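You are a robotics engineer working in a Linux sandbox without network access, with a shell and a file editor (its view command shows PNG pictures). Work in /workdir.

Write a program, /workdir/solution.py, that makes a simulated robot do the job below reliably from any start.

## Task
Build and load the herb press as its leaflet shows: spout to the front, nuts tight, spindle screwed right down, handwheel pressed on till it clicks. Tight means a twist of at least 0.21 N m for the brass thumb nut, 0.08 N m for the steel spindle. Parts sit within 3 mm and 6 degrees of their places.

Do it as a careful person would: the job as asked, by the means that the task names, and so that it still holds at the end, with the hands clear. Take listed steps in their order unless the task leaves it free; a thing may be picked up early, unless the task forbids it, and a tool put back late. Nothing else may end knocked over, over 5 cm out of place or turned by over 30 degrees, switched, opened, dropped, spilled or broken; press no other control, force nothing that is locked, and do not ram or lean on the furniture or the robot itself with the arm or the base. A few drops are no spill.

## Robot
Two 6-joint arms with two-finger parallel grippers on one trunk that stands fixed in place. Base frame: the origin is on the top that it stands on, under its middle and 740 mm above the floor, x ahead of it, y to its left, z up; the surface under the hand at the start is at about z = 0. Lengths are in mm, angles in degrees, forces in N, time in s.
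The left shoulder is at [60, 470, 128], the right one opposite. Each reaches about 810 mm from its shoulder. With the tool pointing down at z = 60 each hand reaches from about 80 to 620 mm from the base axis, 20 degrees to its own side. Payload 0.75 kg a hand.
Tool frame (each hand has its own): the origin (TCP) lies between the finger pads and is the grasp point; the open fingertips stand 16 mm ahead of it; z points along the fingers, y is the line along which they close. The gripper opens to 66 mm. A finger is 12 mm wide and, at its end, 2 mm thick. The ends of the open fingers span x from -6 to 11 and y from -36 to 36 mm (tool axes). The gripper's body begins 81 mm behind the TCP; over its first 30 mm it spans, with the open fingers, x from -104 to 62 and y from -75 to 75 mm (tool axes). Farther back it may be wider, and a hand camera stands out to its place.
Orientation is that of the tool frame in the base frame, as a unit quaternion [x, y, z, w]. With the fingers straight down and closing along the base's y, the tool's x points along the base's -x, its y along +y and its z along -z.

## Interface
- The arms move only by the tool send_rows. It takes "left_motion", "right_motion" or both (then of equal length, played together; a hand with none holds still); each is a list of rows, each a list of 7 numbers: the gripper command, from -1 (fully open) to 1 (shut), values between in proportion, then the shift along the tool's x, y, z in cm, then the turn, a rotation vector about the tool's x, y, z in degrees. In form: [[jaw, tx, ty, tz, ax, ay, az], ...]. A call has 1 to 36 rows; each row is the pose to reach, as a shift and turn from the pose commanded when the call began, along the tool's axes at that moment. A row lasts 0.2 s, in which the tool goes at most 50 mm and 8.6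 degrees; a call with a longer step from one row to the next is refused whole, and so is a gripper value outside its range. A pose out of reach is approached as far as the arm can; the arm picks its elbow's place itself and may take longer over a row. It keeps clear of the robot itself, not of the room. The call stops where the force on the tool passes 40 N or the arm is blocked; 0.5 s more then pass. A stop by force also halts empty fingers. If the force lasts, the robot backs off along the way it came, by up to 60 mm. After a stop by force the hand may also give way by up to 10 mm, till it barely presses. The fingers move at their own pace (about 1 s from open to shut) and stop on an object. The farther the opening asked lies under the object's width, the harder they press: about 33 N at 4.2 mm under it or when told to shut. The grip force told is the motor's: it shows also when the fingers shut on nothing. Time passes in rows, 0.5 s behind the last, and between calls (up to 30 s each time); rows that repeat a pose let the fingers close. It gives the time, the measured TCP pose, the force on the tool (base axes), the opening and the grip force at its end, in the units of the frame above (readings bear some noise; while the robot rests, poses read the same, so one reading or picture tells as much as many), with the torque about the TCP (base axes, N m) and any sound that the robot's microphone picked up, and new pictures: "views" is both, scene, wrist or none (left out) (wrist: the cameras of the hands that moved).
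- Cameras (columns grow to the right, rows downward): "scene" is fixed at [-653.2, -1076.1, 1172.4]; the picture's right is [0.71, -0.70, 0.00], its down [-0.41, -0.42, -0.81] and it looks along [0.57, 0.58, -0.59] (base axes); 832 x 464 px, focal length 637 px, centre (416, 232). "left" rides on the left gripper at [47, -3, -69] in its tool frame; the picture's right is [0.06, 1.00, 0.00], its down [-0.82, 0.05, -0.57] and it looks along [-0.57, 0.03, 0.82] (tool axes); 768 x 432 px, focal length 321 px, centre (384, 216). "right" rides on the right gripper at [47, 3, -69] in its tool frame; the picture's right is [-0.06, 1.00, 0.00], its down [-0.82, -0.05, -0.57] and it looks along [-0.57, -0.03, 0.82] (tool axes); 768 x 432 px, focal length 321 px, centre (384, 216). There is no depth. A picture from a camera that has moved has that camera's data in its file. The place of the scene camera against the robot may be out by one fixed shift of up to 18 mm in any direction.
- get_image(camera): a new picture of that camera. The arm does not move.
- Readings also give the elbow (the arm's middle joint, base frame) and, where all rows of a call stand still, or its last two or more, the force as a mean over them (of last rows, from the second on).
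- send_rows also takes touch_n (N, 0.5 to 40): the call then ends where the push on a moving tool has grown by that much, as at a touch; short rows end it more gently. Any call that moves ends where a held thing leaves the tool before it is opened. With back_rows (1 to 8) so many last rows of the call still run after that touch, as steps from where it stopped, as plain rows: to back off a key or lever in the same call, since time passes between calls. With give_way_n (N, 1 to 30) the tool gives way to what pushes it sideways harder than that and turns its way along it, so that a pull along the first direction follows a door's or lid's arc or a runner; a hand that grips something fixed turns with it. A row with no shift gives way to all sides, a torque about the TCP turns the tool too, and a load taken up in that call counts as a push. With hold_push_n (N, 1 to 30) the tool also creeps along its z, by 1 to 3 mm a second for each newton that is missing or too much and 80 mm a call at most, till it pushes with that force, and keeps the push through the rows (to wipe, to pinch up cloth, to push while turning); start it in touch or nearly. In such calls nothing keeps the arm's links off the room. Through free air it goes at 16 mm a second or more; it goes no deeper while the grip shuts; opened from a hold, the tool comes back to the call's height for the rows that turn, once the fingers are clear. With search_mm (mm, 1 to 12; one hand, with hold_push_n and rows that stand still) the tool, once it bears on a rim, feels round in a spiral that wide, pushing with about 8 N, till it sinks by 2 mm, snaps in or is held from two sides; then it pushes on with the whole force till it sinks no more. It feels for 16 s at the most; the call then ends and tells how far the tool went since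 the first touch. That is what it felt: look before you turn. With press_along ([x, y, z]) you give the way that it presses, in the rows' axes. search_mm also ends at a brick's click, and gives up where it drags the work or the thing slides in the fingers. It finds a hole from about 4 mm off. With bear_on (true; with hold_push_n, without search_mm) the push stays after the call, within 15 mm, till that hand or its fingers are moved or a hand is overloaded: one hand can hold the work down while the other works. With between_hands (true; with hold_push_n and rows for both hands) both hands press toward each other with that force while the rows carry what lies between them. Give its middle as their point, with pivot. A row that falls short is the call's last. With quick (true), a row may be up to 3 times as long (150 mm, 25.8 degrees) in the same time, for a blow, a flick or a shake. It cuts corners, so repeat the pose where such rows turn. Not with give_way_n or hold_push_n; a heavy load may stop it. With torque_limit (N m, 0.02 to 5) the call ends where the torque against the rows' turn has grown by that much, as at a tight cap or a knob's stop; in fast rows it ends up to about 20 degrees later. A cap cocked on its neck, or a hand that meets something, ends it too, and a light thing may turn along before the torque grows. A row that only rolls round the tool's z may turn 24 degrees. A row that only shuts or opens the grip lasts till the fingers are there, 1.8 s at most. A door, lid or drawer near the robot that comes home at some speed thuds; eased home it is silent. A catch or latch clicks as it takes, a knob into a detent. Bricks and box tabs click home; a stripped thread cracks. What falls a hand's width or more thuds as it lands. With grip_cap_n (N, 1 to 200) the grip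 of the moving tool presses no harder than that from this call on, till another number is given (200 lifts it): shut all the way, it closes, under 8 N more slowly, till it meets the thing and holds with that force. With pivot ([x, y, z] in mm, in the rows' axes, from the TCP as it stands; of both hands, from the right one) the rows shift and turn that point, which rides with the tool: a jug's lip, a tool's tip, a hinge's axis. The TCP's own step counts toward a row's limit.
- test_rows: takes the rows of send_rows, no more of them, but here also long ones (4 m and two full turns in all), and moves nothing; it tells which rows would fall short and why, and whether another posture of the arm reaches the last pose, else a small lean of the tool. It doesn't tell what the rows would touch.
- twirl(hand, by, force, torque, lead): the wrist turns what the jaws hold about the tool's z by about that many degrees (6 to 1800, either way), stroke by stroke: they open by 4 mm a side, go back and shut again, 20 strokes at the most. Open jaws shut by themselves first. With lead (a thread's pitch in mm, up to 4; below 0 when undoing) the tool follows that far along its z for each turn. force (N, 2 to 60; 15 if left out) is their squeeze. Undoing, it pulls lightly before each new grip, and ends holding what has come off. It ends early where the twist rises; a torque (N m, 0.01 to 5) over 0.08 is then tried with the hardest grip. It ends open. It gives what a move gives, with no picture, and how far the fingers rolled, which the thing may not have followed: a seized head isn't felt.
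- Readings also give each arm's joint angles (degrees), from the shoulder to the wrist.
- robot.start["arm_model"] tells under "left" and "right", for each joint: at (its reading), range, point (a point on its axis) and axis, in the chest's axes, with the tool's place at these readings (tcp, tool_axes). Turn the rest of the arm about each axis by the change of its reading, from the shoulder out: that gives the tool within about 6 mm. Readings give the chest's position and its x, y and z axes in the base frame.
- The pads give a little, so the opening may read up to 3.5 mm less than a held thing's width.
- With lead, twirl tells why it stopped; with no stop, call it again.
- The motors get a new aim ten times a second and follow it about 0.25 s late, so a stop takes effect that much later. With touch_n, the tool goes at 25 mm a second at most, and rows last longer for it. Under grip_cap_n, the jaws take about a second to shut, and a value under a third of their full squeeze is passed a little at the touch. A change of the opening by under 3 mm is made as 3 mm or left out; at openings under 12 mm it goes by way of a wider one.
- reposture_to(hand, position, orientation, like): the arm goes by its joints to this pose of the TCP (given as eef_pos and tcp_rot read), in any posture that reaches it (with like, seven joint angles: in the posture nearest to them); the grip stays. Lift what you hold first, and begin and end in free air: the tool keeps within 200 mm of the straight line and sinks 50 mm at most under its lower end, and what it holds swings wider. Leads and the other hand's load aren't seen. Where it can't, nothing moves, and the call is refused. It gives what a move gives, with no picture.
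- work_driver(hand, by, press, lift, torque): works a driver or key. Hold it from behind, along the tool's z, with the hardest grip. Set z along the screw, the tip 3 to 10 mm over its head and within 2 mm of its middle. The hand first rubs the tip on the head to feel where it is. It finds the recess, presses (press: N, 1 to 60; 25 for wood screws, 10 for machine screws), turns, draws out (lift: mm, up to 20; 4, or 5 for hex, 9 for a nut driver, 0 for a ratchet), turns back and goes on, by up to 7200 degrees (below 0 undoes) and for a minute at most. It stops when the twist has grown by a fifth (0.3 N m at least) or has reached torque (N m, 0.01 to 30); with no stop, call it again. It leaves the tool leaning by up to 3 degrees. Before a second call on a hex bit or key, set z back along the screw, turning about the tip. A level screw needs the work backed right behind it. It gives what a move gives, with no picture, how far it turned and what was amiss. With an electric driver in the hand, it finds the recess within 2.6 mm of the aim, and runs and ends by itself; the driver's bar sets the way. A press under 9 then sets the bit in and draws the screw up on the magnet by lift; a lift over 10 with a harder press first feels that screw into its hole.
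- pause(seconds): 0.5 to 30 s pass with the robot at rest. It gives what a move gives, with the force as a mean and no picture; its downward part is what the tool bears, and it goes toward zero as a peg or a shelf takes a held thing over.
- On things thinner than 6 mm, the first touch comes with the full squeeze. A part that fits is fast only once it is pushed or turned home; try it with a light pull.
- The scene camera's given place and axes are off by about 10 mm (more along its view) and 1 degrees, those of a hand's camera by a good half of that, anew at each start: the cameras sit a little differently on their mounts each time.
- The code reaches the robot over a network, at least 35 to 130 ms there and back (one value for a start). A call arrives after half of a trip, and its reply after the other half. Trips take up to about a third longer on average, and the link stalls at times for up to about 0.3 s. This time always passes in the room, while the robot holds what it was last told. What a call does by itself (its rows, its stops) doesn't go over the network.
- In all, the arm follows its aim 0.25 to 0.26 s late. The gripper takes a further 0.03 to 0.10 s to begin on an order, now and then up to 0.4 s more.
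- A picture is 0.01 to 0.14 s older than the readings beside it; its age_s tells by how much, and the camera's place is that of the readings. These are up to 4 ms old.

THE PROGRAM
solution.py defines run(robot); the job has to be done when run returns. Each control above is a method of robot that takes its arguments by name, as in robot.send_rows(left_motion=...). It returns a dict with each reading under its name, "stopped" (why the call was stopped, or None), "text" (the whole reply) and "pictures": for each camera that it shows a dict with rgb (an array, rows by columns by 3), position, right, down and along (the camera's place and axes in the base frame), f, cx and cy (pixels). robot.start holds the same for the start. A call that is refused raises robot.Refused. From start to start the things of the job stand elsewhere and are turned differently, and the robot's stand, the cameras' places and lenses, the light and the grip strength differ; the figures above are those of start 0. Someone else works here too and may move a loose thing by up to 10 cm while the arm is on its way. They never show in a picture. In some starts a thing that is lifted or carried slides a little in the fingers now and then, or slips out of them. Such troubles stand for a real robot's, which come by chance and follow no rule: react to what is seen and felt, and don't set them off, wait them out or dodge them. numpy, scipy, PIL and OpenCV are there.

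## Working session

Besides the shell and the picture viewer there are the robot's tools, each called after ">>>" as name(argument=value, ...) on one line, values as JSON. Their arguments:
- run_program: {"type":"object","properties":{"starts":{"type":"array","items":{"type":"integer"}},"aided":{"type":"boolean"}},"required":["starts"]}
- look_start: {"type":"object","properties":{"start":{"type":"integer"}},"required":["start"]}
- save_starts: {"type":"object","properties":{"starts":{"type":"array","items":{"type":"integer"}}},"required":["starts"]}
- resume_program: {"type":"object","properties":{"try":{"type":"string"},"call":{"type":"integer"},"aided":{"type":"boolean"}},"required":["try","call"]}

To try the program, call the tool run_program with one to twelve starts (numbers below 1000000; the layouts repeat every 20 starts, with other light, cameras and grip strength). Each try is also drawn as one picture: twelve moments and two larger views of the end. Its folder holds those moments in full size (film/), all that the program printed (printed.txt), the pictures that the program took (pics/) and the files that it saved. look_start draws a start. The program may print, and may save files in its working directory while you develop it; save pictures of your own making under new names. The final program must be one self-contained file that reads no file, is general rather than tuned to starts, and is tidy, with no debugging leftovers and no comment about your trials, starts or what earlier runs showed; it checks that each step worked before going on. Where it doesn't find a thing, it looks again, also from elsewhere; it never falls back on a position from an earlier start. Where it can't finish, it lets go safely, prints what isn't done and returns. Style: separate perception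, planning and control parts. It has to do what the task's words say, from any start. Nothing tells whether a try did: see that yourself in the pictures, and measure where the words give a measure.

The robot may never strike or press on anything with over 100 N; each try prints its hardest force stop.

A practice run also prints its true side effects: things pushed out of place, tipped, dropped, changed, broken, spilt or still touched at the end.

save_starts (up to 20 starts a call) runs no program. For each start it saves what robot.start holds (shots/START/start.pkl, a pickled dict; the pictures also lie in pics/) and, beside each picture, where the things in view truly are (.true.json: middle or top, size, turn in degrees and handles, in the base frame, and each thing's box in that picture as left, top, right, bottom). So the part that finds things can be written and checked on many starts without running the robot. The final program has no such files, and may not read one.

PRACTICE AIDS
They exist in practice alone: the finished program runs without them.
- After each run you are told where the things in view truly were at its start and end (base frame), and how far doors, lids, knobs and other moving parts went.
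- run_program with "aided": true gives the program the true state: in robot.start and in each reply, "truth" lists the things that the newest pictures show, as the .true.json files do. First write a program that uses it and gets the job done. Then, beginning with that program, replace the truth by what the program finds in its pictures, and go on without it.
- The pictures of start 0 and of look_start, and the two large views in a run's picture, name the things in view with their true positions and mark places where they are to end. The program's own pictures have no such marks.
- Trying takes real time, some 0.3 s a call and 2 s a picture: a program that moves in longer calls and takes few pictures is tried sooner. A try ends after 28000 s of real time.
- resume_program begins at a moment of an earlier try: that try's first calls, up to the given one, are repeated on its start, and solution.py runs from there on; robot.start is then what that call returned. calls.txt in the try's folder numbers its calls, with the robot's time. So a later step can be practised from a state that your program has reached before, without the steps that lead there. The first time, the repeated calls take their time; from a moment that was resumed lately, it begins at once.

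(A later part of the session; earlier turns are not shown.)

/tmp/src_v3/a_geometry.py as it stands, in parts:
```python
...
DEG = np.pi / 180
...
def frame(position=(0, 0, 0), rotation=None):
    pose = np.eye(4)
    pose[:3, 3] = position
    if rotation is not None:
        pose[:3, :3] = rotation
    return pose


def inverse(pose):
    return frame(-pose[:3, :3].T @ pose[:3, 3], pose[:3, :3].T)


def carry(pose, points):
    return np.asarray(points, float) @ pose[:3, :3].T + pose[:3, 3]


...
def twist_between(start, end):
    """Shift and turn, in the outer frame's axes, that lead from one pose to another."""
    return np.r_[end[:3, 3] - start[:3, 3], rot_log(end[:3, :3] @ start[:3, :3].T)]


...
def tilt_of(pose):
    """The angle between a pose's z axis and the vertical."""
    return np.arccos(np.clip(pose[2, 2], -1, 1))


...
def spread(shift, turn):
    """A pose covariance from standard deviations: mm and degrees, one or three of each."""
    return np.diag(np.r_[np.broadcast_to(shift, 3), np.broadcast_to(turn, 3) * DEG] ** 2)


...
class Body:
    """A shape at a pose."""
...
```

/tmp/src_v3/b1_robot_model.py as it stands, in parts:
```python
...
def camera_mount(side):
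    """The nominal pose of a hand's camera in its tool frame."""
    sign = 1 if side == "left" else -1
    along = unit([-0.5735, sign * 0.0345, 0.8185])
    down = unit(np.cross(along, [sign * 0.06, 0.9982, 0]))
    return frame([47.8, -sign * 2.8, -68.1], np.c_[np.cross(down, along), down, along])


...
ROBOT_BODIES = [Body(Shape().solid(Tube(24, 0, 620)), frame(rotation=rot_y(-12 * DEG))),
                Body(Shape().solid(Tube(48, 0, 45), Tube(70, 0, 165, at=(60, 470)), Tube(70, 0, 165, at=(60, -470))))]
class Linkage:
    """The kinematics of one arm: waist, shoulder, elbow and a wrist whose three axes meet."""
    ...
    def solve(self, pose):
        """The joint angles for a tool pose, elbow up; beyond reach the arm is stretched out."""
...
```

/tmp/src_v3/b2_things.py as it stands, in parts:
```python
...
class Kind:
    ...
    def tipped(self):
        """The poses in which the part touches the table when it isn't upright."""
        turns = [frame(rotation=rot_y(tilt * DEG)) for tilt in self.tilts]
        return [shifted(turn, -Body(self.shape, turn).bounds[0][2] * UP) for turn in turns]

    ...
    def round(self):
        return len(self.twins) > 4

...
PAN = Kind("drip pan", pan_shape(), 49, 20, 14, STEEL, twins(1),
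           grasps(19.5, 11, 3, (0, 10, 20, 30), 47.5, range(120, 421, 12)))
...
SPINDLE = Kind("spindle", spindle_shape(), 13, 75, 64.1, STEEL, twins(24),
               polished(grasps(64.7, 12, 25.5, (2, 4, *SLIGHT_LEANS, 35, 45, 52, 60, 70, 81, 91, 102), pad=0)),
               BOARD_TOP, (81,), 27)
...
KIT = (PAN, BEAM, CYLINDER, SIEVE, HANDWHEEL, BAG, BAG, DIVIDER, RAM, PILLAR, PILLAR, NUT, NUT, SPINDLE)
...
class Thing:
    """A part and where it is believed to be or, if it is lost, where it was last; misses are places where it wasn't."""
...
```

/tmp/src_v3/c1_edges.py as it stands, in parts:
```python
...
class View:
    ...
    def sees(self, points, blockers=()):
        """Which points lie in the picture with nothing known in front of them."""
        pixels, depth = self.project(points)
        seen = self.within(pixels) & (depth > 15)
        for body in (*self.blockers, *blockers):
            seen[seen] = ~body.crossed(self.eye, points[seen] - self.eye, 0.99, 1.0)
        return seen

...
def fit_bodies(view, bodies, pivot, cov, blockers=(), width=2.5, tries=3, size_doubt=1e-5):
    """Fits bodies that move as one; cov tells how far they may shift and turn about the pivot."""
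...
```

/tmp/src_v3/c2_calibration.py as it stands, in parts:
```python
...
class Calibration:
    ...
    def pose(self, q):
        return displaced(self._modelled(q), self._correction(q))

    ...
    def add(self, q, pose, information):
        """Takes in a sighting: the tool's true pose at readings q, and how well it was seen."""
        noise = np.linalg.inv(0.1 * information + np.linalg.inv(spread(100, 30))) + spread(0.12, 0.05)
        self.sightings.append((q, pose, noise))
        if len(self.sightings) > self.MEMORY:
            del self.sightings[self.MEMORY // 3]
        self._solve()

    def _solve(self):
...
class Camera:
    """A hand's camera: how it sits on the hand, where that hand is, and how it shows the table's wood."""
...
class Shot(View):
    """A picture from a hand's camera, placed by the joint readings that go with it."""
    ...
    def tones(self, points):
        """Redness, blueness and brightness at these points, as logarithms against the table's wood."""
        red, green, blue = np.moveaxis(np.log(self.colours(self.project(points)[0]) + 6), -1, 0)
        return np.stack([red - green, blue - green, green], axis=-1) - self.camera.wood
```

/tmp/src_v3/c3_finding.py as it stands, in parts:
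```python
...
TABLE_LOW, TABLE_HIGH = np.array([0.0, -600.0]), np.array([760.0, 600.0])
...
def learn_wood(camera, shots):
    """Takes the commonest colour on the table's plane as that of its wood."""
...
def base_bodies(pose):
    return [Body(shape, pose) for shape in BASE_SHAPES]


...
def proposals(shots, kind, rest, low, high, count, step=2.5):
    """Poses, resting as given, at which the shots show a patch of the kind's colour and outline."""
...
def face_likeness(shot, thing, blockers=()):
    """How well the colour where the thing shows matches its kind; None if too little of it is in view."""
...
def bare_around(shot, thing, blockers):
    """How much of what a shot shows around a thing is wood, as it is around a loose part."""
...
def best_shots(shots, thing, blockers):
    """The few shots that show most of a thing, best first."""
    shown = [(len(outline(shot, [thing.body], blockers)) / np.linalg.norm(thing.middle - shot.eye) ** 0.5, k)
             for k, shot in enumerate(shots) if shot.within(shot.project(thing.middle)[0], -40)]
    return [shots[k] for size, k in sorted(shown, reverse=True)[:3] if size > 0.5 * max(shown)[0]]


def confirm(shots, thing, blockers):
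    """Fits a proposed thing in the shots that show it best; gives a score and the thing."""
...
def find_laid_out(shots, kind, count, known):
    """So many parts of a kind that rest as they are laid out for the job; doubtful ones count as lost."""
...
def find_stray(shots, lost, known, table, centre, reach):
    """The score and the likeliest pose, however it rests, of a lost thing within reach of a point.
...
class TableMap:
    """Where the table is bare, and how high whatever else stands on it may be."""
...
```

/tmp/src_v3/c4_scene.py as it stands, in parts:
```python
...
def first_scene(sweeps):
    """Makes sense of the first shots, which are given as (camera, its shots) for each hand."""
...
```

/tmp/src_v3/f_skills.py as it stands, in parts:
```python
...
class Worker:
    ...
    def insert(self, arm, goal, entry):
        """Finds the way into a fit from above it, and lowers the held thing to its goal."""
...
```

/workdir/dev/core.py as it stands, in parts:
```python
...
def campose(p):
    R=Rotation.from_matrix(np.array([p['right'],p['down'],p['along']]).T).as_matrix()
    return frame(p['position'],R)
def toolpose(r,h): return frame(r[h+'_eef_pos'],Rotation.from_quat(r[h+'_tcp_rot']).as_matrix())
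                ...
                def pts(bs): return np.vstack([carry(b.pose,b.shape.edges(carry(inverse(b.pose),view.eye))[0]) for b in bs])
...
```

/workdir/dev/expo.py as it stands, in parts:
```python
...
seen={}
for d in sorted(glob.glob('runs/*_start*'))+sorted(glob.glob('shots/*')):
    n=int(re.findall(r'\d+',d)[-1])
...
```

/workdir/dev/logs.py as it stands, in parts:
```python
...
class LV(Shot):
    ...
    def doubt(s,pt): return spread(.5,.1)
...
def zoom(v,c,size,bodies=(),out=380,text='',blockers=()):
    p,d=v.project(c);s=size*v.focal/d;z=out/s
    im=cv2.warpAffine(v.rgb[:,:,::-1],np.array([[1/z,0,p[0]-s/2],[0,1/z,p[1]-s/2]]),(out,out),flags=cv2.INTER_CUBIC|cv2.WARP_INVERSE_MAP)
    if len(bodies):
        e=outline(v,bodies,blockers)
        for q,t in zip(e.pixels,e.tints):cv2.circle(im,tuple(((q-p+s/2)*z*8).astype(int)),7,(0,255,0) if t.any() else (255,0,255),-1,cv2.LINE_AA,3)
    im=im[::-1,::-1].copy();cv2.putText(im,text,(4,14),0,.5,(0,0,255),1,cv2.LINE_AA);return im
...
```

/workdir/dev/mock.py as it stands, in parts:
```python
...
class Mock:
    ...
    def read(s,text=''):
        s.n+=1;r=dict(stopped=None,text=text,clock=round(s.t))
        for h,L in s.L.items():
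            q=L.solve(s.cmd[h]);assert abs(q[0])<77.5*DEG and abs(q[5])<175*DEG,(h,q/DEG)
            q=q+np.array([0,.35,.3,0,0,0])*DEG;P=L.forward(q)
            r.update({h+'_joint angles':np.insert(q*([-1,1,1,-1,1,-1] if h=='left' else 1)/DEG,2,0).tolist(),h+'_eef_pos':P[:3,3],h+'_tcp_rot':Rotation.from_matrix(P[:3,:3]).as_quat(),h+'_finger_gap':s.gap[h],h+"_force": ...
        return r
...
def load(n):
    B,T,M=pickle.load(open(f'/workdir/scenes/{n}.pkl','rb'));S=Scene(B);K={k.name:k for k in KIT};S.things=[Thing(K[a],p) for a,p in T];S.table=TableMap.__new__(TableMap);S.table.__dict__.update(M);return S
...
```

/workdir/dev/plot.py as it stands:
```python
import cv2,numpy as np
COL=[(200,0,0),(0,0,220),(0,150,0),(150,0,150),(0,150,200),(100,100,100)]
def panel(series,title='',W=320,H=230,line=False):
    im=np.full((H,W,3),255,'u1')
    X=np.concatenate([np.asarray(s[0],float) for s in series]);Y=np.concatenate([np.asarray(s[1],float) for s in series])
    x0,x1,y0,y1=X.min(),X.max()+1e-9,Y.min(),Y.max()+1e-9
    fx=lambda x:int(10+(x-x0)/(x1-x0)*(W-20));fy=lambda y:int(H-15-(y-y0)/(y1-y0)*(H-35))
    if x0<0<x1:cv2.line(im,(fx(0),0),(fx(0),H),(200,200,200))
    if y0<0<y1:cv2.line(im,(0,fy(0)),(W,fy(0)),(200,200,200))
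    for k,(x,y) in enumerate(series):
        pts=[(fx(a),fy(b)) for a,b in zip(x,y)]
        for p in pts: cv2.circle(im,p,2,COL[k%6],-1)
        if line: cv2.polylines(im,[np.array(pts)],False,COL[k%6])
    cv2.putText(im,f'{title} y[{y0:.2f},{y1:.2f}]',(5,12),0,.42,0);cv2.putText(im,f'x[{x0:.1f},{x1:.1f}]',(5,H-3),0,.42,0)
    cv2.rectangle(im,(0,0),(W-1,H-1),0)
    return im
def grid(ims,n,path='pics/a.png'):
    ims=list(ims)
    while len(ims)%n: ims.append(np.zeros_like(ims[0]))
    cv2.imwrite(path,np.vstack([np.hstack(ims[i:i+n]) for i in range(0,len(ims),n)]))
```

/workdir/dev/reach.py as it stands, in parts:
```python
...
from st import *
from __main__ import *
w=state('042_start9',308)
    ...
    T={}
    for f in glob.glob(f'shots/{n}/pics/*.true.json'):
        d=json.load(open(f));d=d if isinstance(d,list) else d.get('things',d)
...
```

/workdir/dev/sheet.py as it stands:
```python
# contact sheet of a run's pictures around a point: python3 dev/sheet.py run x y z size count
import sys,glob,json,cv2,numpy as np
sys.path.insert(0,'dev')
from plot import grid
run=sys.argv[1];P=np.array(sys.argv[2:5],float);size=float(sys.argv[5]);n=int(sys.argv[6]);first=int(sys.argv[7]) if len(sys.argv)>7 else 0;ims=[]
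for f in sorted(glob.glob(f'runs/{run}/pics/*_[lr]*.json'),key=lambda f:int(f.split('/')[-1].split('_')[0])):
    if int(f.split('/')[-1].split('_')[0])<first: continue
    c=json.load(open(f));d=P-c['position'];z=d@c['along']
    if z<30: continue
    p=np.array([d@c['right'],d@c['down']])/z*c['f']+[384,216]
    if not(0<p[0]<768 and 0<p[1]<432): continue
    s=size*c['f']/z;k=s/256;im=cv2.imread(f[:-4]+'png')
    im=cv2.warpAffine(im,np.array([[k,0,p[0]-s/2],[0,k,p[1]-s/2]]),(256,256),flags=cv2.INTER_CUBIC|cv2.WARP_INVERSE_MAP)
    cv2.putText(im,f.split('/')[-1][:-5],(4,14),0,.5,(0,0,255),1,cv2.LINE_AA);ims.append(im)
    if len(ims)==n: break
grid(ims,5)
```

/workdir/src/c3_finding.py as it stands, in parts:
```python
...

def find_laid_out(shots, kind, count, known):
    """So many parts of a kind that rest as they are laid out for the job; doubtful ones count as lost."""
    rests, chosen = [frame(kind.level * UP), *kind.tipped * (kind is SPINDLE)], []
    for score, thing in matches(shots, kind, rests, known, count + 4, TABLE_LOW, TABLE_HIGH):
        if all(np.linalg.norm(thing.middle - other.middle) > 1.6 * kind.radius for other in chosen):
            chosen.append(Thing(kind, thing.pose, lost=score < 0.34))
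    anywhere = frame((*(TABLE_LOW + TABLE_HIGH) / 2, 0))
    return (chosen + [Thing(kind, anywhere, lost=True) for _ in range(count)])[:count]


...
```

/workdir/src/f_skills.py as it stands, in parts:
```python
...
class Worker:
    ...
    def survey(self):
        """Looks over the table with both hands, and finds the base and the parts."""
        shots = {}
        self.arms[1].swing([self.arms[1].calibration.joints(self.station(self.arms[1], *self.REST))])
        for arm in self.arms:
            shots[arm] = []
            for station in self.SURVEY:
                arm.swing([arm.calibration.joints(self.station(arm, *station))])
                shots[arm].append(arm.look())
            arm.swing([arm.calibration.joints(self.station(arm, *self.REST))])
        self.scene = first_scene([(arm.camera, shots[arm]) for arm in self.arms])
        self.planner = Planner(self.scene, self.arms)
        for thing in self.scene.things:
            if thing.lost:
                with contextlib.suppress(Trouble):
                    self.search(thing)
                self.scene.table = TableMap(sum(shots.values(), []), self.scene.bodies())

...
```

View /workdir/pics/a.png

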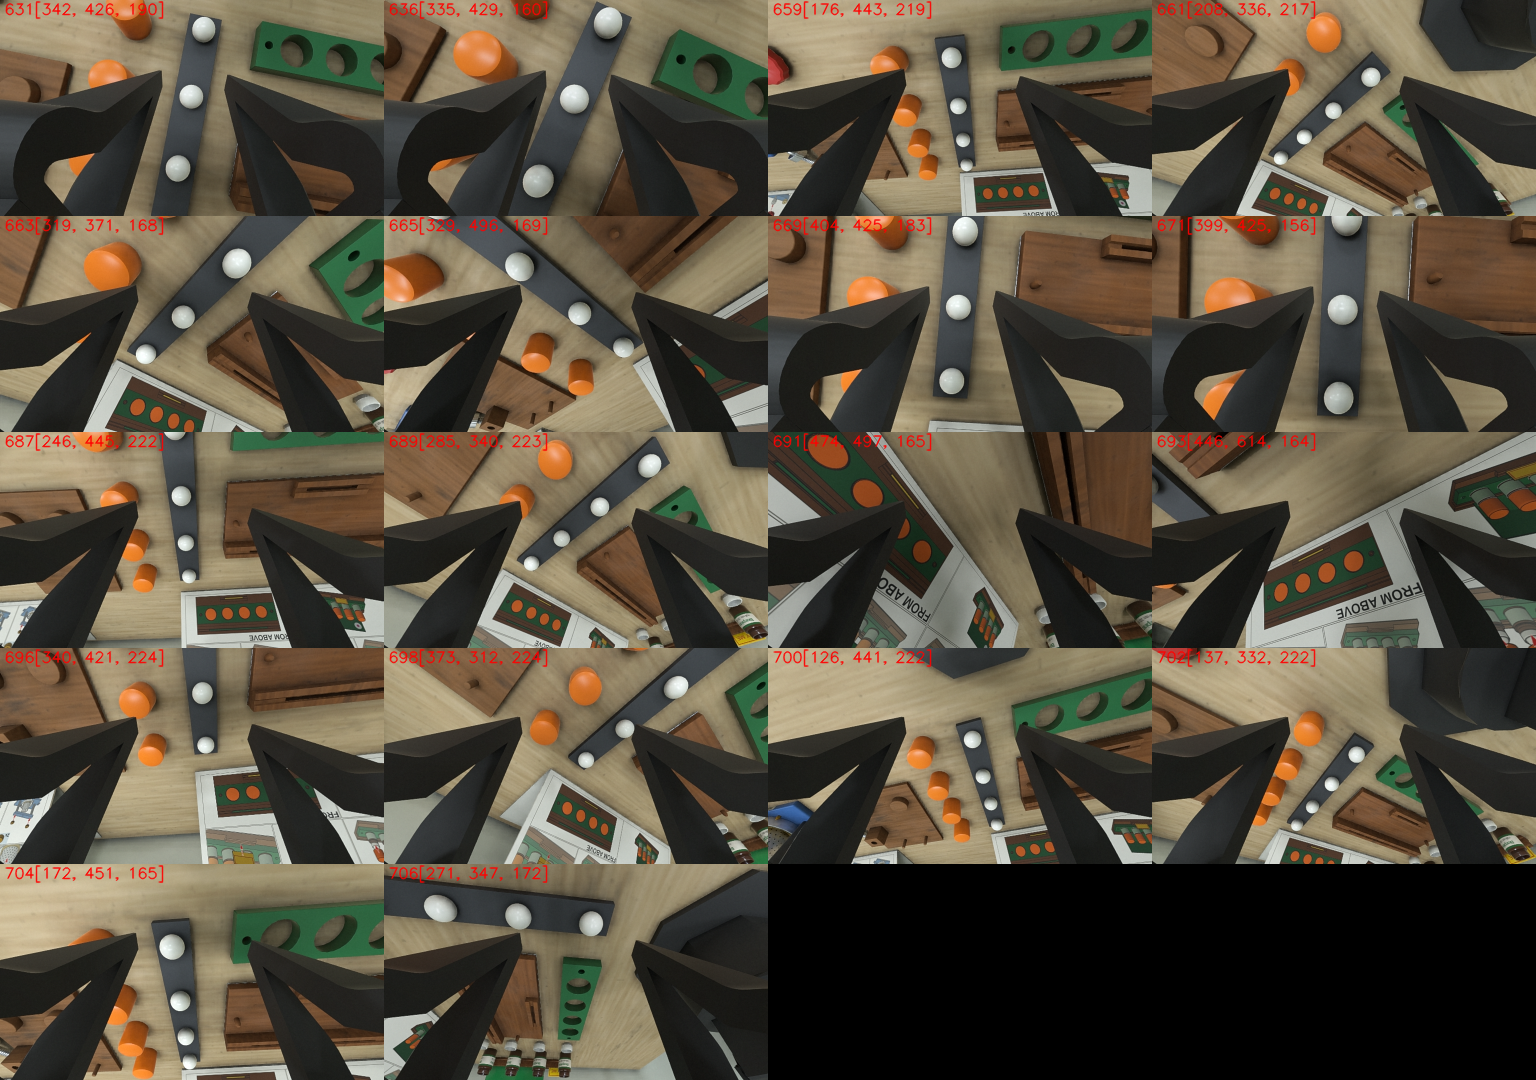

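```bash
cd /workdir && python3 - <<'EOF'
import sys;sys.path.insert(0,'dev')
from core import *
for n in (0,5,100003,100044):
    s=pickle.load(open(f'shots/{n}/start.pkl','rb'))
    for h in('left','right'):
        M=inverse(toolpose(s,h))@campose(s['pictures'][h])
        print(n,h,M[:3,3],twist_between(camera_mount(h),M)*[1,1,1,57,57,57],s['pictures'][h]['f'],np.add(s['chest position'],s['arm_model'][h]['point'][1]))
print(json.load(open('shots/4/pics/000_scene.true.json')) if 0 else open('shots/4/pics/000_scene.true.json').read()[:700])
EOF
for d in runs/*; do n=$(ls $d/pics 2>/dev/null | grep -c '^0[0-4]._.*png'); echo -n "${d#runs/}:$n "; done; sed -n '/^class Linkage/,/^def camera_mount/p' src/b1_robot_model.py | head -90
```

```text
0 left [ 46.18  -3.76 -67.87] [-1.62 -0.96  0.23 -0.11  0.04 -0.13] 320.6 [ 60.1 469.9 128. ]
0 right [ 45.8    2.26 -68.16] [-2.   -0.54 -0.06 -0.07  0.06 -0.09] 320.6 [  60.1 -470.1  128. ]
5 left [ 48.19  -2.93 -67.96] [ 0.39 -0.13  0.14  0.08  0.14  0.07] 320.6 [ 59.9 470.  128.2]
5 right [ 48.14   2.31 -68.24] [ 0.34 -0.49 -0.14  0.1   0.14  0.01] 320.6 [  59.9 -470.   128.2]
100003 left [ 46.22  -2.83 -67.68] [-1.58 -0.03  0.42  0.03 -0.05  0.07] 320.6 [ 59.9 469.8 127.9]
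100003 right [ 45.42   3.39 -68.07] [-2.38  0.59  0.03  0.03  0.04  0.16] 320.6 [  59.9 -470.2  127.9]
100044 left [ 46.29  -3.52 -68.08] [-1.51 -0.72  0.02  0.03 -0.04 -0.13] 320.6 [ 59.9 470.1 128.1]
100044 right [ 45.74   2.6  -68.36] [-2.06 -0.2  -0.26  0.12 -0.09 -0.09] 320.6 [  59.9 -469.9  128.1]
{"time_s": 0.0, "things": [{"name": "drip pan", "centre": [245.0, -270.0, 10.0], "size": [98.0, 119.0, 20.0], "yaw": -75.0, "tilt": 0, "foot_top_z": [0.0, 20.0], "box": [408, 234, 476, 263]}, {"name": "brass sieve", "centre": [350.0, 254.0, 27.0], "size": [60.0, 60.0, 10.0], "yaw": -91.0, "tilt": 0, "foot_top_z": [22.0, 32.0], "box": [240, 377, 301, 418]}, {"name": "perforated cylinder", "centre": [475.0, -244.0, 30.0], "size": [51.0, 51.0, 60.0], "yaw": 81.0, "tilt": 0, "foot_top_z": [0.0, 60.0], "box": [297, 214, 327, 255]}, {"name": "herb bag", "centre": [473.0, -22.0, 10.0], "size": [44.0, 44.0, 20.0], "yaw": -35.0, "tilt": 0, "foot_top_z": [0.0, 20.0], "box": [250, 284, 280, 305]}, {"na
002_start1:3 003_start0:10 004_start4:18 005_start0:15 005_start15:15 005_start4:15 005_start7:15 006_start4:3 007_start4:13 008_start0:10 008_start4:7 008_start7:7 009_start1:21 009_start10:21 009_start13:21 009_start14:21 009_start15:21 009_start16:21 009_start17:21 009_start2:21 009_start3:21 009_start6:21 010_start15:21 010_start2:21 011_start1:21 011_start15:21 011_start2:21 012_start2:3 013_start2:3 014_start1:3 015_start1:3 016_start1:21 016_start15:21 016_start2:21 017_start1:21 017_start15:21 017_start2:21 018_start2:3 019_start2:3 020_start2:3 021_start2:3 022_start1:21 022_start6:21 023_start1:0 024_start1:0 025_start1:0 026_start1:0 027_start1:0 028_start1:0 029_start1:0 030_start1:0 031_start1:0 032_start0:21 032_start13:21 032_start15:21 032_start2:21 032_start3:21 032_start4:21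 032_start5:21 032_start7:21 032_start8:21 032_start9:21 033_start20:21 033_start23:21 034_start21:21 034_start28:21 035_start1:21 035_start6:21 036_start15:21 036_start2:21 037_start4:21 037_start5:21 038_start15:21 038_start2:21 039_start13:21 039_start6:21 040_start13:21 040_start4:21 041_start1:21 041_start5:21 042_start8:21 042_start9:21 043_start9:3 044_start9:0 045_start18:21 045_start19:21 046_start10:21 046_start11:21 047_start10:21 047_start12:21 048_start14:21 048_start16:21 049_start16:21 049_start17:21 050_start1013:21 050_start2009:21 051_start3004:21 051_start4016:21 052_start3004:21 052_start4016:21 053_start24:21 053_start3004:21 054_start5003:21 054_start6010:21 054_start7000:21 054_start8007:21 055_start10005:21 055_start11011:21 055_start12018:21 055_start13019:21 055_start14002:21 055_start9001:21 056_start15004:21 056_start16006:21 056_start17008:21 056_start18009:21 056_start19012:21 056_start20013:21 056_start21014:21 056_start22015:21 056_start23016:21 056_start24017:21 057_start31000:21 057_start32001:21 057_start33003:21 057_start34004:21 057_start35006:21 057_start36008:21 057_start37010:21 057_start38012:21 057_start39013:21 057_start40015:21 057_start41016:21 057_start42019:21 058_start43004:21 058_start44000:21 058_start45001:21 058_start46003:21 058_start47008:21 058_start48010:21 058_start49016:21 058_start50019:21 class Linkage:
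    """The kinematics of one arm: waist, shoulder, elbow and a wrist whose three axes meet."""

    UPPER_ARM, CRANK, FOREARM, HAND, REACH = 305.85, 11.227 * DEG, 300.0, 199.8, 599.0
    LOW = np.array([-76, -90, 0, -120, 9, -172]) * DEG
    HIGH = np.array([76, 68, 165, 120, 124, 172]) * DEG

    def __init__(self, shoulder):
        self.shoulder = np.array(shoulder, float)

    def chain(self, q):
        """The tool's pose, and a point on and the direction of each joint's axis."""
        waist = rot_z(q[0])
        elbow = self.shoulder + self.UPPER_ARM * waist @ rot_y(q[1] + self.CRANK)[:, 2]
        forearm = waist @ rot_y(q[1] + q[2])
        wrist = elbow + self.FOREARM * forearm[:, 2]
        rolled = forearm @ rot_z(q[3])
        tool = rolled @ rot_y(q[4]) @ rot_z(q[5])
        points = np.array([self.shoulder, self.shoulder, elbow, wrist, wrist, wrist])
        axes = np.array([UP, waist[:, 1], waist[:, 1], forearm[:, 2], rolled[:, 1], tool[:, 2]])
        return frame(wrist + self.HAND * tool[:, 2], tool), points, axes

    def forward(self, q):
        return self.chain(q)[0]

    def jacobian(self, q, point=None):
        """The twist at a point (the TCP if none is given) that each joint causes."""
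        pose, points, axes = self.chain(q)
        return np.vstack([np.cross(axes, (pose[:3, 3] if point is None else point) - points).T, axes.T])

    def solve(self, pose):
        """The joint angles for a tool pose, elbow up; beyond reach the arm is stretched out."""
        wrist = self.wrist(pose) - self.shoulder
        upper, fore = self.UPPER_ARM, self.FOREARM
        bend = math.acos(min(max((wrist @ wrist - upper ** 2 - fore ** 2) / (2 * upper * fore), -1), 1))
        waist = math.atan2(wrist[1], wrist[0])
        lean = (math.atan2(math.hypot(wrist[0], wrist[1]), wrist[2])
                - math.atan2(fore * math.sin(bend), upper + fore * math.cos(bend)))
        rest = (rot_z(waist) @ rot_y(lean + bend)).T @ pose[:3, :3]
        return np.array([waist, lean - self.CRANK, bend + self.CRANK, math.atan2(rest[1, 2], rest[0, 2]),
                         math.acos(min(max(rest[2, 2], -1), 1)), math.atan2(rest[2, 1], -rest[2, 0])])

    def wrist(self, pose):
        return pose[:3, 3] - self.HAND * pose[:3, 2]

    def leant(self, pose, pivot):
        """The pose, leant about a point as little as it takes for the wrist to be within reach."""
        home, back = self.shoulder - pivot, self.wrist(pose) - pivot
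        most = (home @ home + back @ back - self.REACH ** 2) / (2 * np.linalg.norm(home) * np.linalg.norm(back))
        excess = np.arccos(np.clip(unit(home) @ unit(back), -1, 1)) - np.arccos(np.clip(most, -1, 1))
        return pose if excess <= 0 else motion(np.r_[0, 0, 0, excess * unit(np.cross(back, home))], pivot) @ pose
```

```bash
cd /workdir && cat > dev/surveys.py <<'EOF'
# offline surveys rebuilt from the runs' pictures
import os;os.environ['OMP_NUM_THREADS']=os.environ['OPENBLAS_NUM_THREADS']='1'
from core import *
import re,time
cv2.setNumThreads(1)
KN={k.name.split()[-1]:k for k in KIT}
num=lambda f:int(f.split('/')[-1].split('_')[0])
def all_runs():
    R={}
    for d in sorted(glob.glob('runs/*_start*')):
        if int(d[5:8])>=32 and len([f for f in glob.glob(d+'/pics/0[0-4]?_*.png')])>=21: R[int(d.split('start')[1])]=d[5:]
    return list(R.values())
@functools.lru_cache(None)
def truth(layout):
    T={}
    for d in glob.glob('shots/*'):
        if int(d[6:])%20==layout:
            for f in glob.glob(d+'/pics/*.true.json'):
                for t in json.load(open(f))['things']:
                    n=t['name'].split()[-1]
                    if not any(np.linalg.norm(np.subtract(t['centre'],o['centre']))<9 for o in T.get(n,[])): T.setdefault(n,[]).append(t)
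    return T
def raw(run,lo=1,hi=None,count=18,gain=None):
    out=[]
    for f in [f for f in sorted(glob.glob(f'runs/{run}/pics/*_[lr]*.json'),key=num) if lo<=num(f)<=(hi or 9999)][:count]:
        c=json.load(open(f));side=f[:-5].split('_')[-1];L=Linkage((60,470*(1 if side=='left' else -1),128))
        rgb=cv2.imread(f[:-4]+'png')[:,:,::-1]
        if gain: rgb=np.clip(rgb*np.float32(gain[side]),0,255).astype('u1')
        out.append((side,dict(rgb=rgb,f=c['f'],cx=c['cx'],cy=c['cy'],n=num(f)),L.solve(campose(c)@inverse(camera_mount(side)))))
    return out
def calibrated(run,gain=None,fresh=False):
    f=f'/tmp/cal_{run}.pkl';R=raw(run,gain=gain)
    cams={h:Camera(h,Linkage((60,470*g,128))) for h,g in(('left',1),('right',-1))}
    if fresh or not os.path.exists(f):
        sweeps=[(c,[Shot(p,c,q,66.) for s,p,q in R if s==h]) for h,c in cams.items()]
        keep=globals()['find_laid_out'],globals()['TableMap'];G=first_scene.__globals__
        G['find_laid_out']=lambda *a:[];G['TableMap']=lambda *a:None
        try: B=first_scene(sweeps).base
        finally: G['find_laid_out'],G['TableMap']=keep
        if not fresh: pickle.dump((B,{h:(c.mount,c.calibration.sightings) for h,c in cams.items()}),open(f,'wb'))
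    else:
        B,C=pickle.load(open(f,'rb'))
        for h,c in cams.items(): c.mount,c.calibration.sightings=C[h];c.calibration._solve();c.calibration._solve()
    shots=[Shot(p,cams[s],q,66.) for s,p,q in R]
    for c in cams.values(): learn_wood(c,[s for s in shots if s.camera is c])
    return shots,B,cams
def miss(thing,run,B):
    b=B[:3,3]-[350,round(B[1,3]/50)*50,0];c=thing.middle-(thing.pose[:3,0]*10.5 if thing.kind is PAN else 0)
    return min(np.linalg.norm(c-b-t['centre']) for t in truth(int(run.split('start')[1])%20)[thing.kind.name.split()[-1]])
def evaluate(run,gain=None,fresh=False):
    shots,B,cams=calibrated(run,gain,fresh);known=base_bodies(B);res={};G=first_scene.__globals__;m=G['matches'];got=[]
    G['matches']=lambda *a:(got.append(m(*a)),got[-1])[1]
    try:
        for kind,count in Counter(KIT).items():
            got.clear();F=find_laid_out(shots,kind,count,known)
            C=[(s,miss(t,run,B),t.pose) for g in got for s,t in g]
            res[kind.name]=([(t.lost,miss(t,run,B),max([s for s,_,p in C if np.allclose(p,t.pose)],default=0),t.pose) for t in F],C)
            known=known+[t.body for t in F if not t.lost]
    finally: G['matches']=m
    return res
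def brief(run,res):
    o=[]
    for n,(F,C) in res.items():
        bad=max([s for s,d,_ in C if d>15],default=0)
        for lost,d,s,_ in F:
            if lost or d>6 or s<.42 or bad>max(.3,s-.1): o.append(f"{n.split()[-1]} {s:.2f}{' LOST' if lost else ''}{f' OFF{d:.0f}' if d>6 else ''} rival {bad:.2f}")
    return run+' '+' | '.join(o)
if __name__=='__main__':
    tag,k,n=sys.argv[1],int(sys.argv[2]),int(sys.argv[3]);R=[r for r in all_runs() if not sys.argv[4:] or any(r.endswith('start'+a) for a in sys.argv[4:])]
    for run in R[k::n]:
        try: res=evaluate(run)
        except Trouble as e: print(run,'TROUBLE',e);continue
        pickle.dump(res,open(f'/tmp/res_{tag}_{run}.pkl','wb'));print(brief(run,res),flush=True)
EOF
python3 - <<'EOF'
import sys;sys.path.insert(0,'dev')
from surveys import *
print(len(all_runs()))
for l in range(20): print(l,{n:len(truth(l).get(n,[])) for n in KN if len(truth(l).get(n,[]))!=Counter(KIT)[KN[n]]},[(t['centre'],t['tilt']) for t in truth(l)['spindle']],[t['centre'] for t in truth(l).get('board',[])])
EOF
(timeout 560 python3 dev/surveys.py old 0 2 43004 44000 > /tmp/o0 2>&1 & timeout 560 python3 dev/surveys.py old 1 2 43004 44000 > /tmp/o1 2>&1; wait); cat /tmp/o0 /tmp/o1
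```

```text
69
0 {} [([425.0, 234.0, 47.0], 0)] [[409.0, 287.0, 20.0]]
1 {} [([400.0, 222.0, 47.0], 0)] [[374.0, 270.0, 20.0]]
2 {} [([411.0, 226.0, 47.0], 0)] [[392.0, 277.0, 20.0]]
3 {} [([449.0, 152.0, 11.0], 81)] [[406.0, 276.0, 20.0]]
4 {} [([425.0, 103.0, 11.0], 81)] [[411.0, 208.0, 20.0]]
5 {} [([400.0, 210.0, 47.0], 0)] [[388.0, 263.0, 20.0]]
6 {} [([409.0, 253.0, 47.0], 0)] [[394.0, 306.0, 20.0]]
7 {} [([407.0, 177.0, 47.0], 0)] [[387.0, 229.0, 20.0]]
8 {} [([379.0, 278.0, 47.0], 0)] [[360.0, 330.0, 20.0]]
9 {} [([397.0, 210.0, 47.0], 0)] [[368.0, 256.0, 20.0]]
10 {} [([444.0, 187.0, 11.0], 81)] []
11 {} [([411.0, 278.0, 47.0], 0)] [[391.0, 329.0, 20.0]]
12 {} [([412.0, 256.0, 47.0], 0)] [[378.0, 300.0, 20.0]]
13 {} [([384.0, 274.0, 11.0], 81)] []
14 {} [([422.0, 263.0, 47.0], 0)] [[407.0, 316.0, 20.0]]
15 {} [([417.0, 133.0, 47.0], 0)] []
16 {} [([398.0, 231.0, 47.0], 0)] [[372.0, 279.0, 20.0]]
17 {} [([393.0, 342.0, 47.0], 0)] [[366.0, 390.0, 20.0]]
18 {} [([403.0, 276.0, 47.0], 0)] [[388.0, 329.0, 20.0]]
19 {} [([359.0, 137.0, 47.0], 0)] []
058_start43004 spindle 0.25 LOST OFF321 rival 0.25
058_start44000 pan 0.33 LOST rival 0.00 | cylinder 0.34 rival 0.16 | ram 0.35 OFF636 rival 0.35
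```

```bash
cd /workdir && (nohup timeout 2400 python3 dev/surveys.py old 0 2 > /tmp/o0 2>&1 &) ; (nohup timeout 2400 python3 dev/surveys.py old 1 2 > /tmp/o1 2>&1 &); sleep 1; python3 dev/sheet.py 058_start43004 425 103 11 150 15 1; ls runs/058_start43004/pics | grep png | awk -F_ '$1<75' | tr '\n' ' '
```

```text
000_left.png 000_right.png 000_scene.png 006_left.png 008_left.png 010_left.png 012_left.png 015_left.png 017_left.png 019_left.png 022_left.png 024_left.png 028_right.png 030_right.png 033_right.png 035_right.png 037_right.png 040_right.png 042_right.png 044_right.png 047_right.png 051_left.png 053_left.png 057_left.png 060_left.png 063_left.png 065_left.png 072_right.png 074_right.png 
```

View /workdir/pics/a.png

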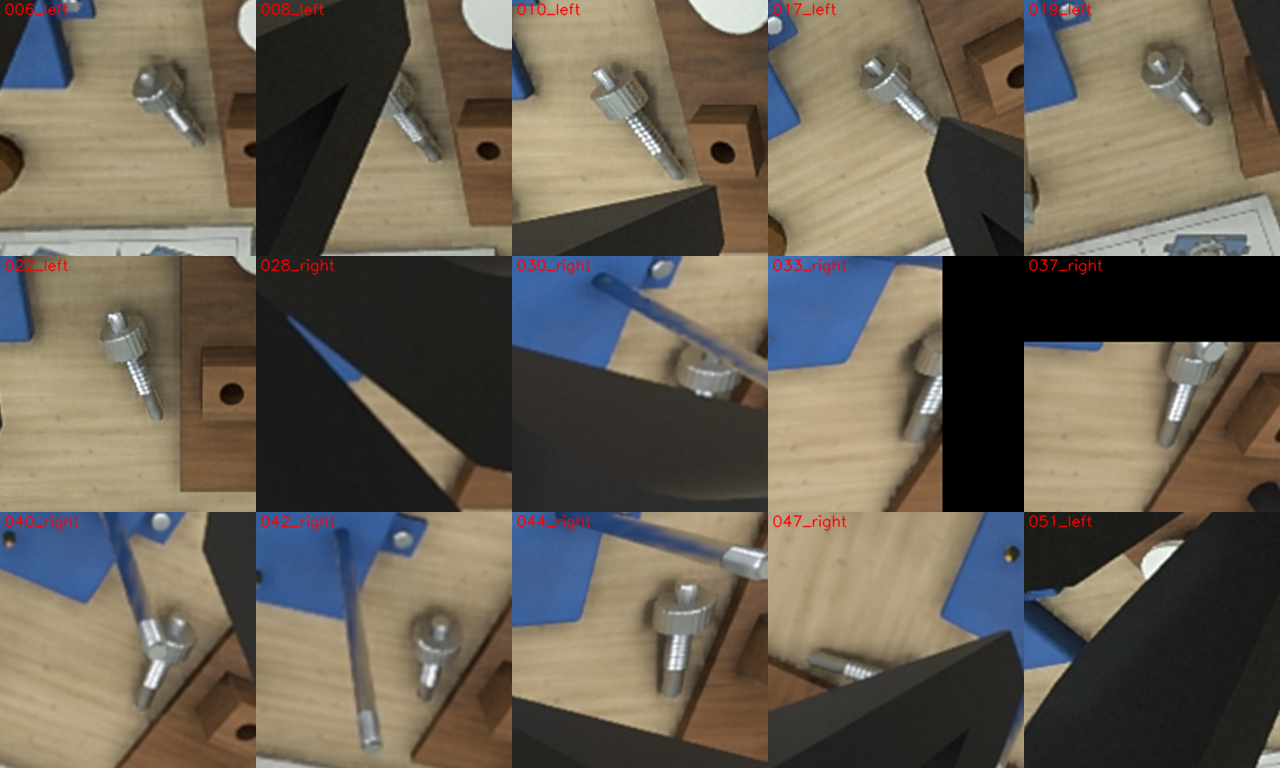

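```bash
cd /workdir && cat > dev/t9.py <<'EOF'
from surveys import *
for run in sys.argv[1:]:
    shots,B,cams=calibrated(run);res=pickle.load(open(f'/tmp/res_old_{run}.pkl','rb'))
    print(run,[(round(s,2),round(d),round(tilt_of(p)/DEG),p[:2,3].round()) for s,d,p in res['spindle'][1]])
    known=base_bodies(B)+[Body(KN[n.split()[-1]].shape,p) for n,(F,C) in res.items() if n!='spindle' for _,_,_,p in F]
    rest=SPINDLE.tipped[0];P=proposals(shots,SPINDLE,rest,TABLE_LOW,TABLE_HIGH,40)
    print(len(P),[(round(miss(Thing(SPINDLE,p),run,B)),p[:2,3].round().tolist()) for p in P[:14]])
    c=np.array(truth(int(run.split('start')[1])%20)['spindle'][0]['centre'][:2])
    for p in proposals(shots,SPINDLE,rest,c-70,c+70,4):
        s,t=confirm(shots,Thing(SPINDLE,p),known);print('  near',round(miss(t,run,B)),round(s,2),np.arctan2(p[1,2],p[0,2])/DEG)
EOF
timeout 300 python3 dev/t9.py 058_start43004; cat /tmp/o0 /tmp/o1
```

```text
058_start43004 [(np.float64(0.25), 321, 0, array([298., 398.])), (np.float64(0.24), 444, 81, array([527., 573.])), (np.float64(0.23), 471, 81, array([522., 527.])), (np.float64(0.23), 427, 81, array([526., 483.])), (np.float64(0.21), 463, 81, array([527., 593.])), (np.float64(0.19), 419, 81, array([523., 547.])), (np.float64(0.15), 303, 0, array([377., 401.])), (np.float64(0.15), 509, 0, array([648., 559.])), (np.float64(0.15), 350, 0, array([236., 398.]))]
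22 [(465, [522.0, 595.0]), (427, [522.0, 482.0]), (466, [522.0, 522.0]), (445, [522.0, 575.0]), (419, [522.0, 548.0]), (2, [460.0, 112.0]), (339, [452.0, 448.0]), (346, [378.0, 445.0]), (358, [262.0, 445.0]), (342, [338.0, 448.0]), (372, [300.0, 445.0]), (213, [545.0, -108.0]), (2, [390.0, 90.0]), (352, [425.0, 488.0])]
  near 1 0.35 -165.0
  near 1 0.17 22.5
  near 25 0.11 14.999999999999998
```

```bash
cd /workdir && cat > dev/t9.py <<'EOF'
from surveys import *
from logs import zoom
run='058_start43004'
shots,B,cams=calibrated(run);res=pickle.load(open(f'/tmp/res_old_{run}.pkl','rb'))
known=base_bodies(B)+[Body(KN[n.split()[-1]].shape,p) for n,(F,C) in res.items() if n!='spindle' for _,_,_,p in F]
table=TableMap(shots,known)
def more(lo,hi): return [Shot(p,cams[s],q,66.) for s,p,q in raw(run,lo,hi,99)]
def detail(shots,thing):
    ims=[]
    for shot in best_shots(shots,thing,known):
        cov = spread((2.5, 2.5, 1.2), (0.3, 0.3, 6)) + shot.doubt(thing.middle)
        fit = fit_bodies(shot, [thing.body], thing.middle, cov, known, 4, 2, size_doubt=0.01)
        t=Thing(thing.kind, fit.motion @ thing.pose);pts=carry(t.pose,t.kind.shape.cloud*[.85,.85,1]);tn=shot.tones(pts[shot.sees(pts,known)])
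        print('   ',shot.picture['n'],'score %.2f bal %.2f seen %.2f col %.2f bare %.2f'%(fit.score,fit.balanced,fit.seen,face_likeness(shot,t,known) or -1,bare_around(shot,thing,known)),np.percentile(tn,[20,50,80],axis=0).T.round(2).tolist())
        ims.append(zoom(shot,t.middle,130,[t.body],out=300,text=str(shot.picture['n'])))
    return (ims+[np.zeros((300,300,3),'u1')]*3)[:3]
ims=[]
for lo,hi,c in((51,65,(298,398)),(659,665,(330,430)),(710,716,(425,103)),(1,47,(425,103))):
    S=more(lo,hi);s,p=find_stray(S,Thing(SPINDLE,frame(),misses=[np.zeros(3)]),known+ROBOT_BODIES,table,np.array([*c,0.]),120);t=Thing(SPINDLE,p)
    print(lo,hi,round(s,2),t.middle,round(tilt_of(p)/DEG));ims+=detail(S,t)
grid(ims,3)
EOF
timeout 500 python3 dev/t9.py; cat /tmp/o0 /tmp/o1
```

```text
51 65 0.37 [380.74 433.81  29.74] 128
    60 score 0.33 bal 0.32 seen 0.69 col 0.78 bare 0.28 [[-0.15, -0.12, -0.11], [0.17, 0.19, 0.26], [-0.69, 0.16, 0.32]]
    57 score 0.37 bal 0.36 seen 0.69 col 0.65 bare 0.34 [[-0.13, -0.12, -0.08], [0.16, 0.17, 0.19], [-0.74, 0.14, 0.23]]
    53 score 0.46 bal 0.41 seen 0.59 col 0.98 bare 0.41 [[-0.11, -0.11, -0.1], [0.17, 0.19, 0.2], [0.07, 0.35, 0.44]]
659 665 0.27 [385.15 439.79  27.23] 131
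    665 score 0.39 bal 0.38 seen 0.69 col 0.85 bare 0.39 [[-0.12, -0.12, -0.11], [0.17, 0.19, 0.2], [-0.23, 0.19, 0.34]]
    663 score 0.32 bal 0.30 seen 0.70 col 0.67 bare 0.47 [[-0.12, -0.1, 0.01], [-0.02, 0.17, 0.18], [-0.35, 0.16, 0.25]]
    661 score 0.40 bal 0.39 seen 0.70 col 0.70 bare 0.55 [[-0.11, -0.1, 0.01], [-0.02, 0.19, 0.2], [-0.18, 0.27, 0.43]]
710 716 0.47 [422.81 104.67  10.45] 81
    716 score 0.48 bal 0.46 seen 0.84 col 0.67 bare 1.00 [[-0.13, -0.11, -0.02], [0.04, 0.16, 0.2], [-0.62, -0.28, -0.09]]
    714 score 0.51 bal 0.50 seen 0.77 col 0.67 bare 1.00 [[-0.13, -0.11, -0.03], [0.05, 0.16, 0.22], [-0.67, -0.32, -0.08]]
    712 score 0.47 bal 0.44 seen 0.84 col 0.70 bare 1.00 [[-0.14, -0.11, -0.03], [0.06, 0.16, 0.21], [-0.5, -0.18, -0.01]]
1 47 0.37 [422.03 104.34  10.45] 81
    22 score 0.38 bal 0.37 seen 0.83 col 0.70 bare 1.00 [[-0.14, -0.1, -0.03], [0.06, 0.16, 0.21], [-0.52, -0.18, 0.01]]
    10 score 0.38 bal 0.37 seen 0.85 col 0.59 bare 1.00 [[-0.13, -0.08, -0.01], [0.01, 0.14, 0.19], [-0.52, -0.22, 0.04]]
    44 score 0.38 bal 0.36 seen 0.83 col 0.69 bare 1.00 [[-0.13, -0.09, -0.02], [0.05, 0.17, 0.21], [-0.39, -0.22, 0.02]]
032_start0 
038_start15 
032_start3 
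040_start13 
038_start2 cylinder 0.39 rival 0.00
040_start4 spindle 0.30 LOST rival 0.24
```

View /workdir/pics/a.png

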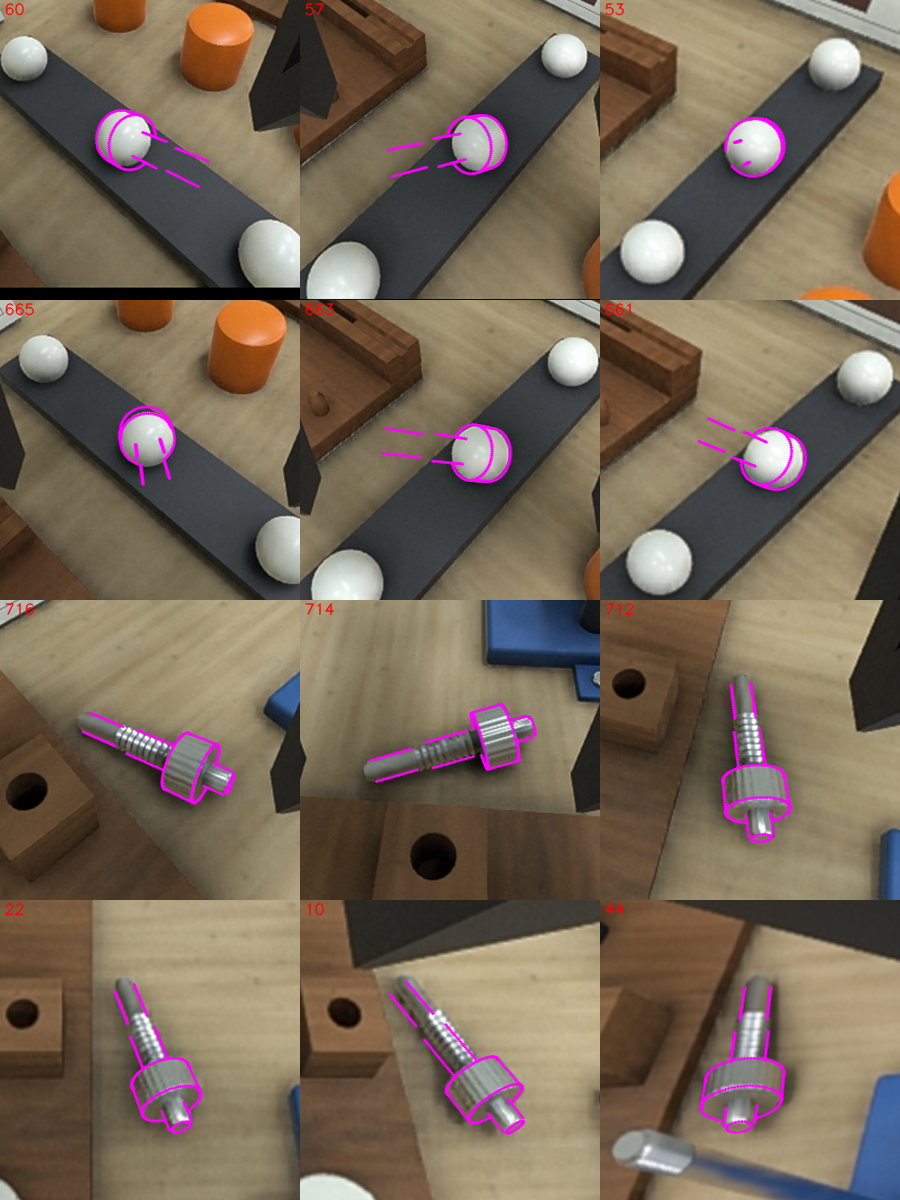

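```bash
cd /workdir && grep -h "^  find" runs/*/trace.txt | wc -l; grep -c "^  find" runs/*/trace.txt | grep -v ":0" | tr '\n' ' '; sleep 540; cat /tmp/o0 /tmp/o1 | sort | awk 'NF>1'; cat /tmp/o0 /tmp/o1 | wc -l
```

```text
83
runs/034_start21/trace.txt:1 runs/034_start28/trace.txt:1 runs/035_start1/trace.txt:40 runs/035_start6/trace.txt:19 runs/036_start15/trace.txt:4 runs/039_start13/trace.txt:1 runs/048_start16/trace.txt:16 runs/053_start3004/trace.txt:1 032_start7 cylinder 0.37 rival 0.00
033_start23 spindle 0.41 rival 0.21
038_start2 cylinder 0.39 rival 0.00
039_start6 cylinder 0.41 rival 0.07
040_start4 spindle 0.30 LOST rival 0.24
045_start18 cylinder 0.41 rival 0.00
046_start11 cylinder 0.40 rival 0.00
047_start10 spindle 0.35 rival 0.31
050_start1013 cylinder 0.38 rival 0.08 | spindle 0.36 rival 0.27
052_start4016 cylinder 0.41 rival 0.00
053_start24 cylinder 0.41 rival 0.00 | spindle 0.34 rival 0.24
053_start3004 cylinder 0.39 rival 0.13 | spindle 0.42 rival 0.25
054_start6010 spindle 0.37 rival 0.19
055_start11011 cylinder 0.42 rival 0.00
055_start14002 cylinder 0.39 rival 0.00
056_start15004 spindle 0.26 LOST OFF320 rival 0.26
056_start20013 cylinder 0.40 rival 0.00 | spindle 0.38 rival 0.28
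056_start23016 cylinder 0.39 rival 0.00
057_start34004 spindle 0.27 LOST OFF321 rival 0.27
057_start35006 cylinder 0.39 rival 0.07
057_start37010 spindle 0.29 LOST rival 0.21
56
```

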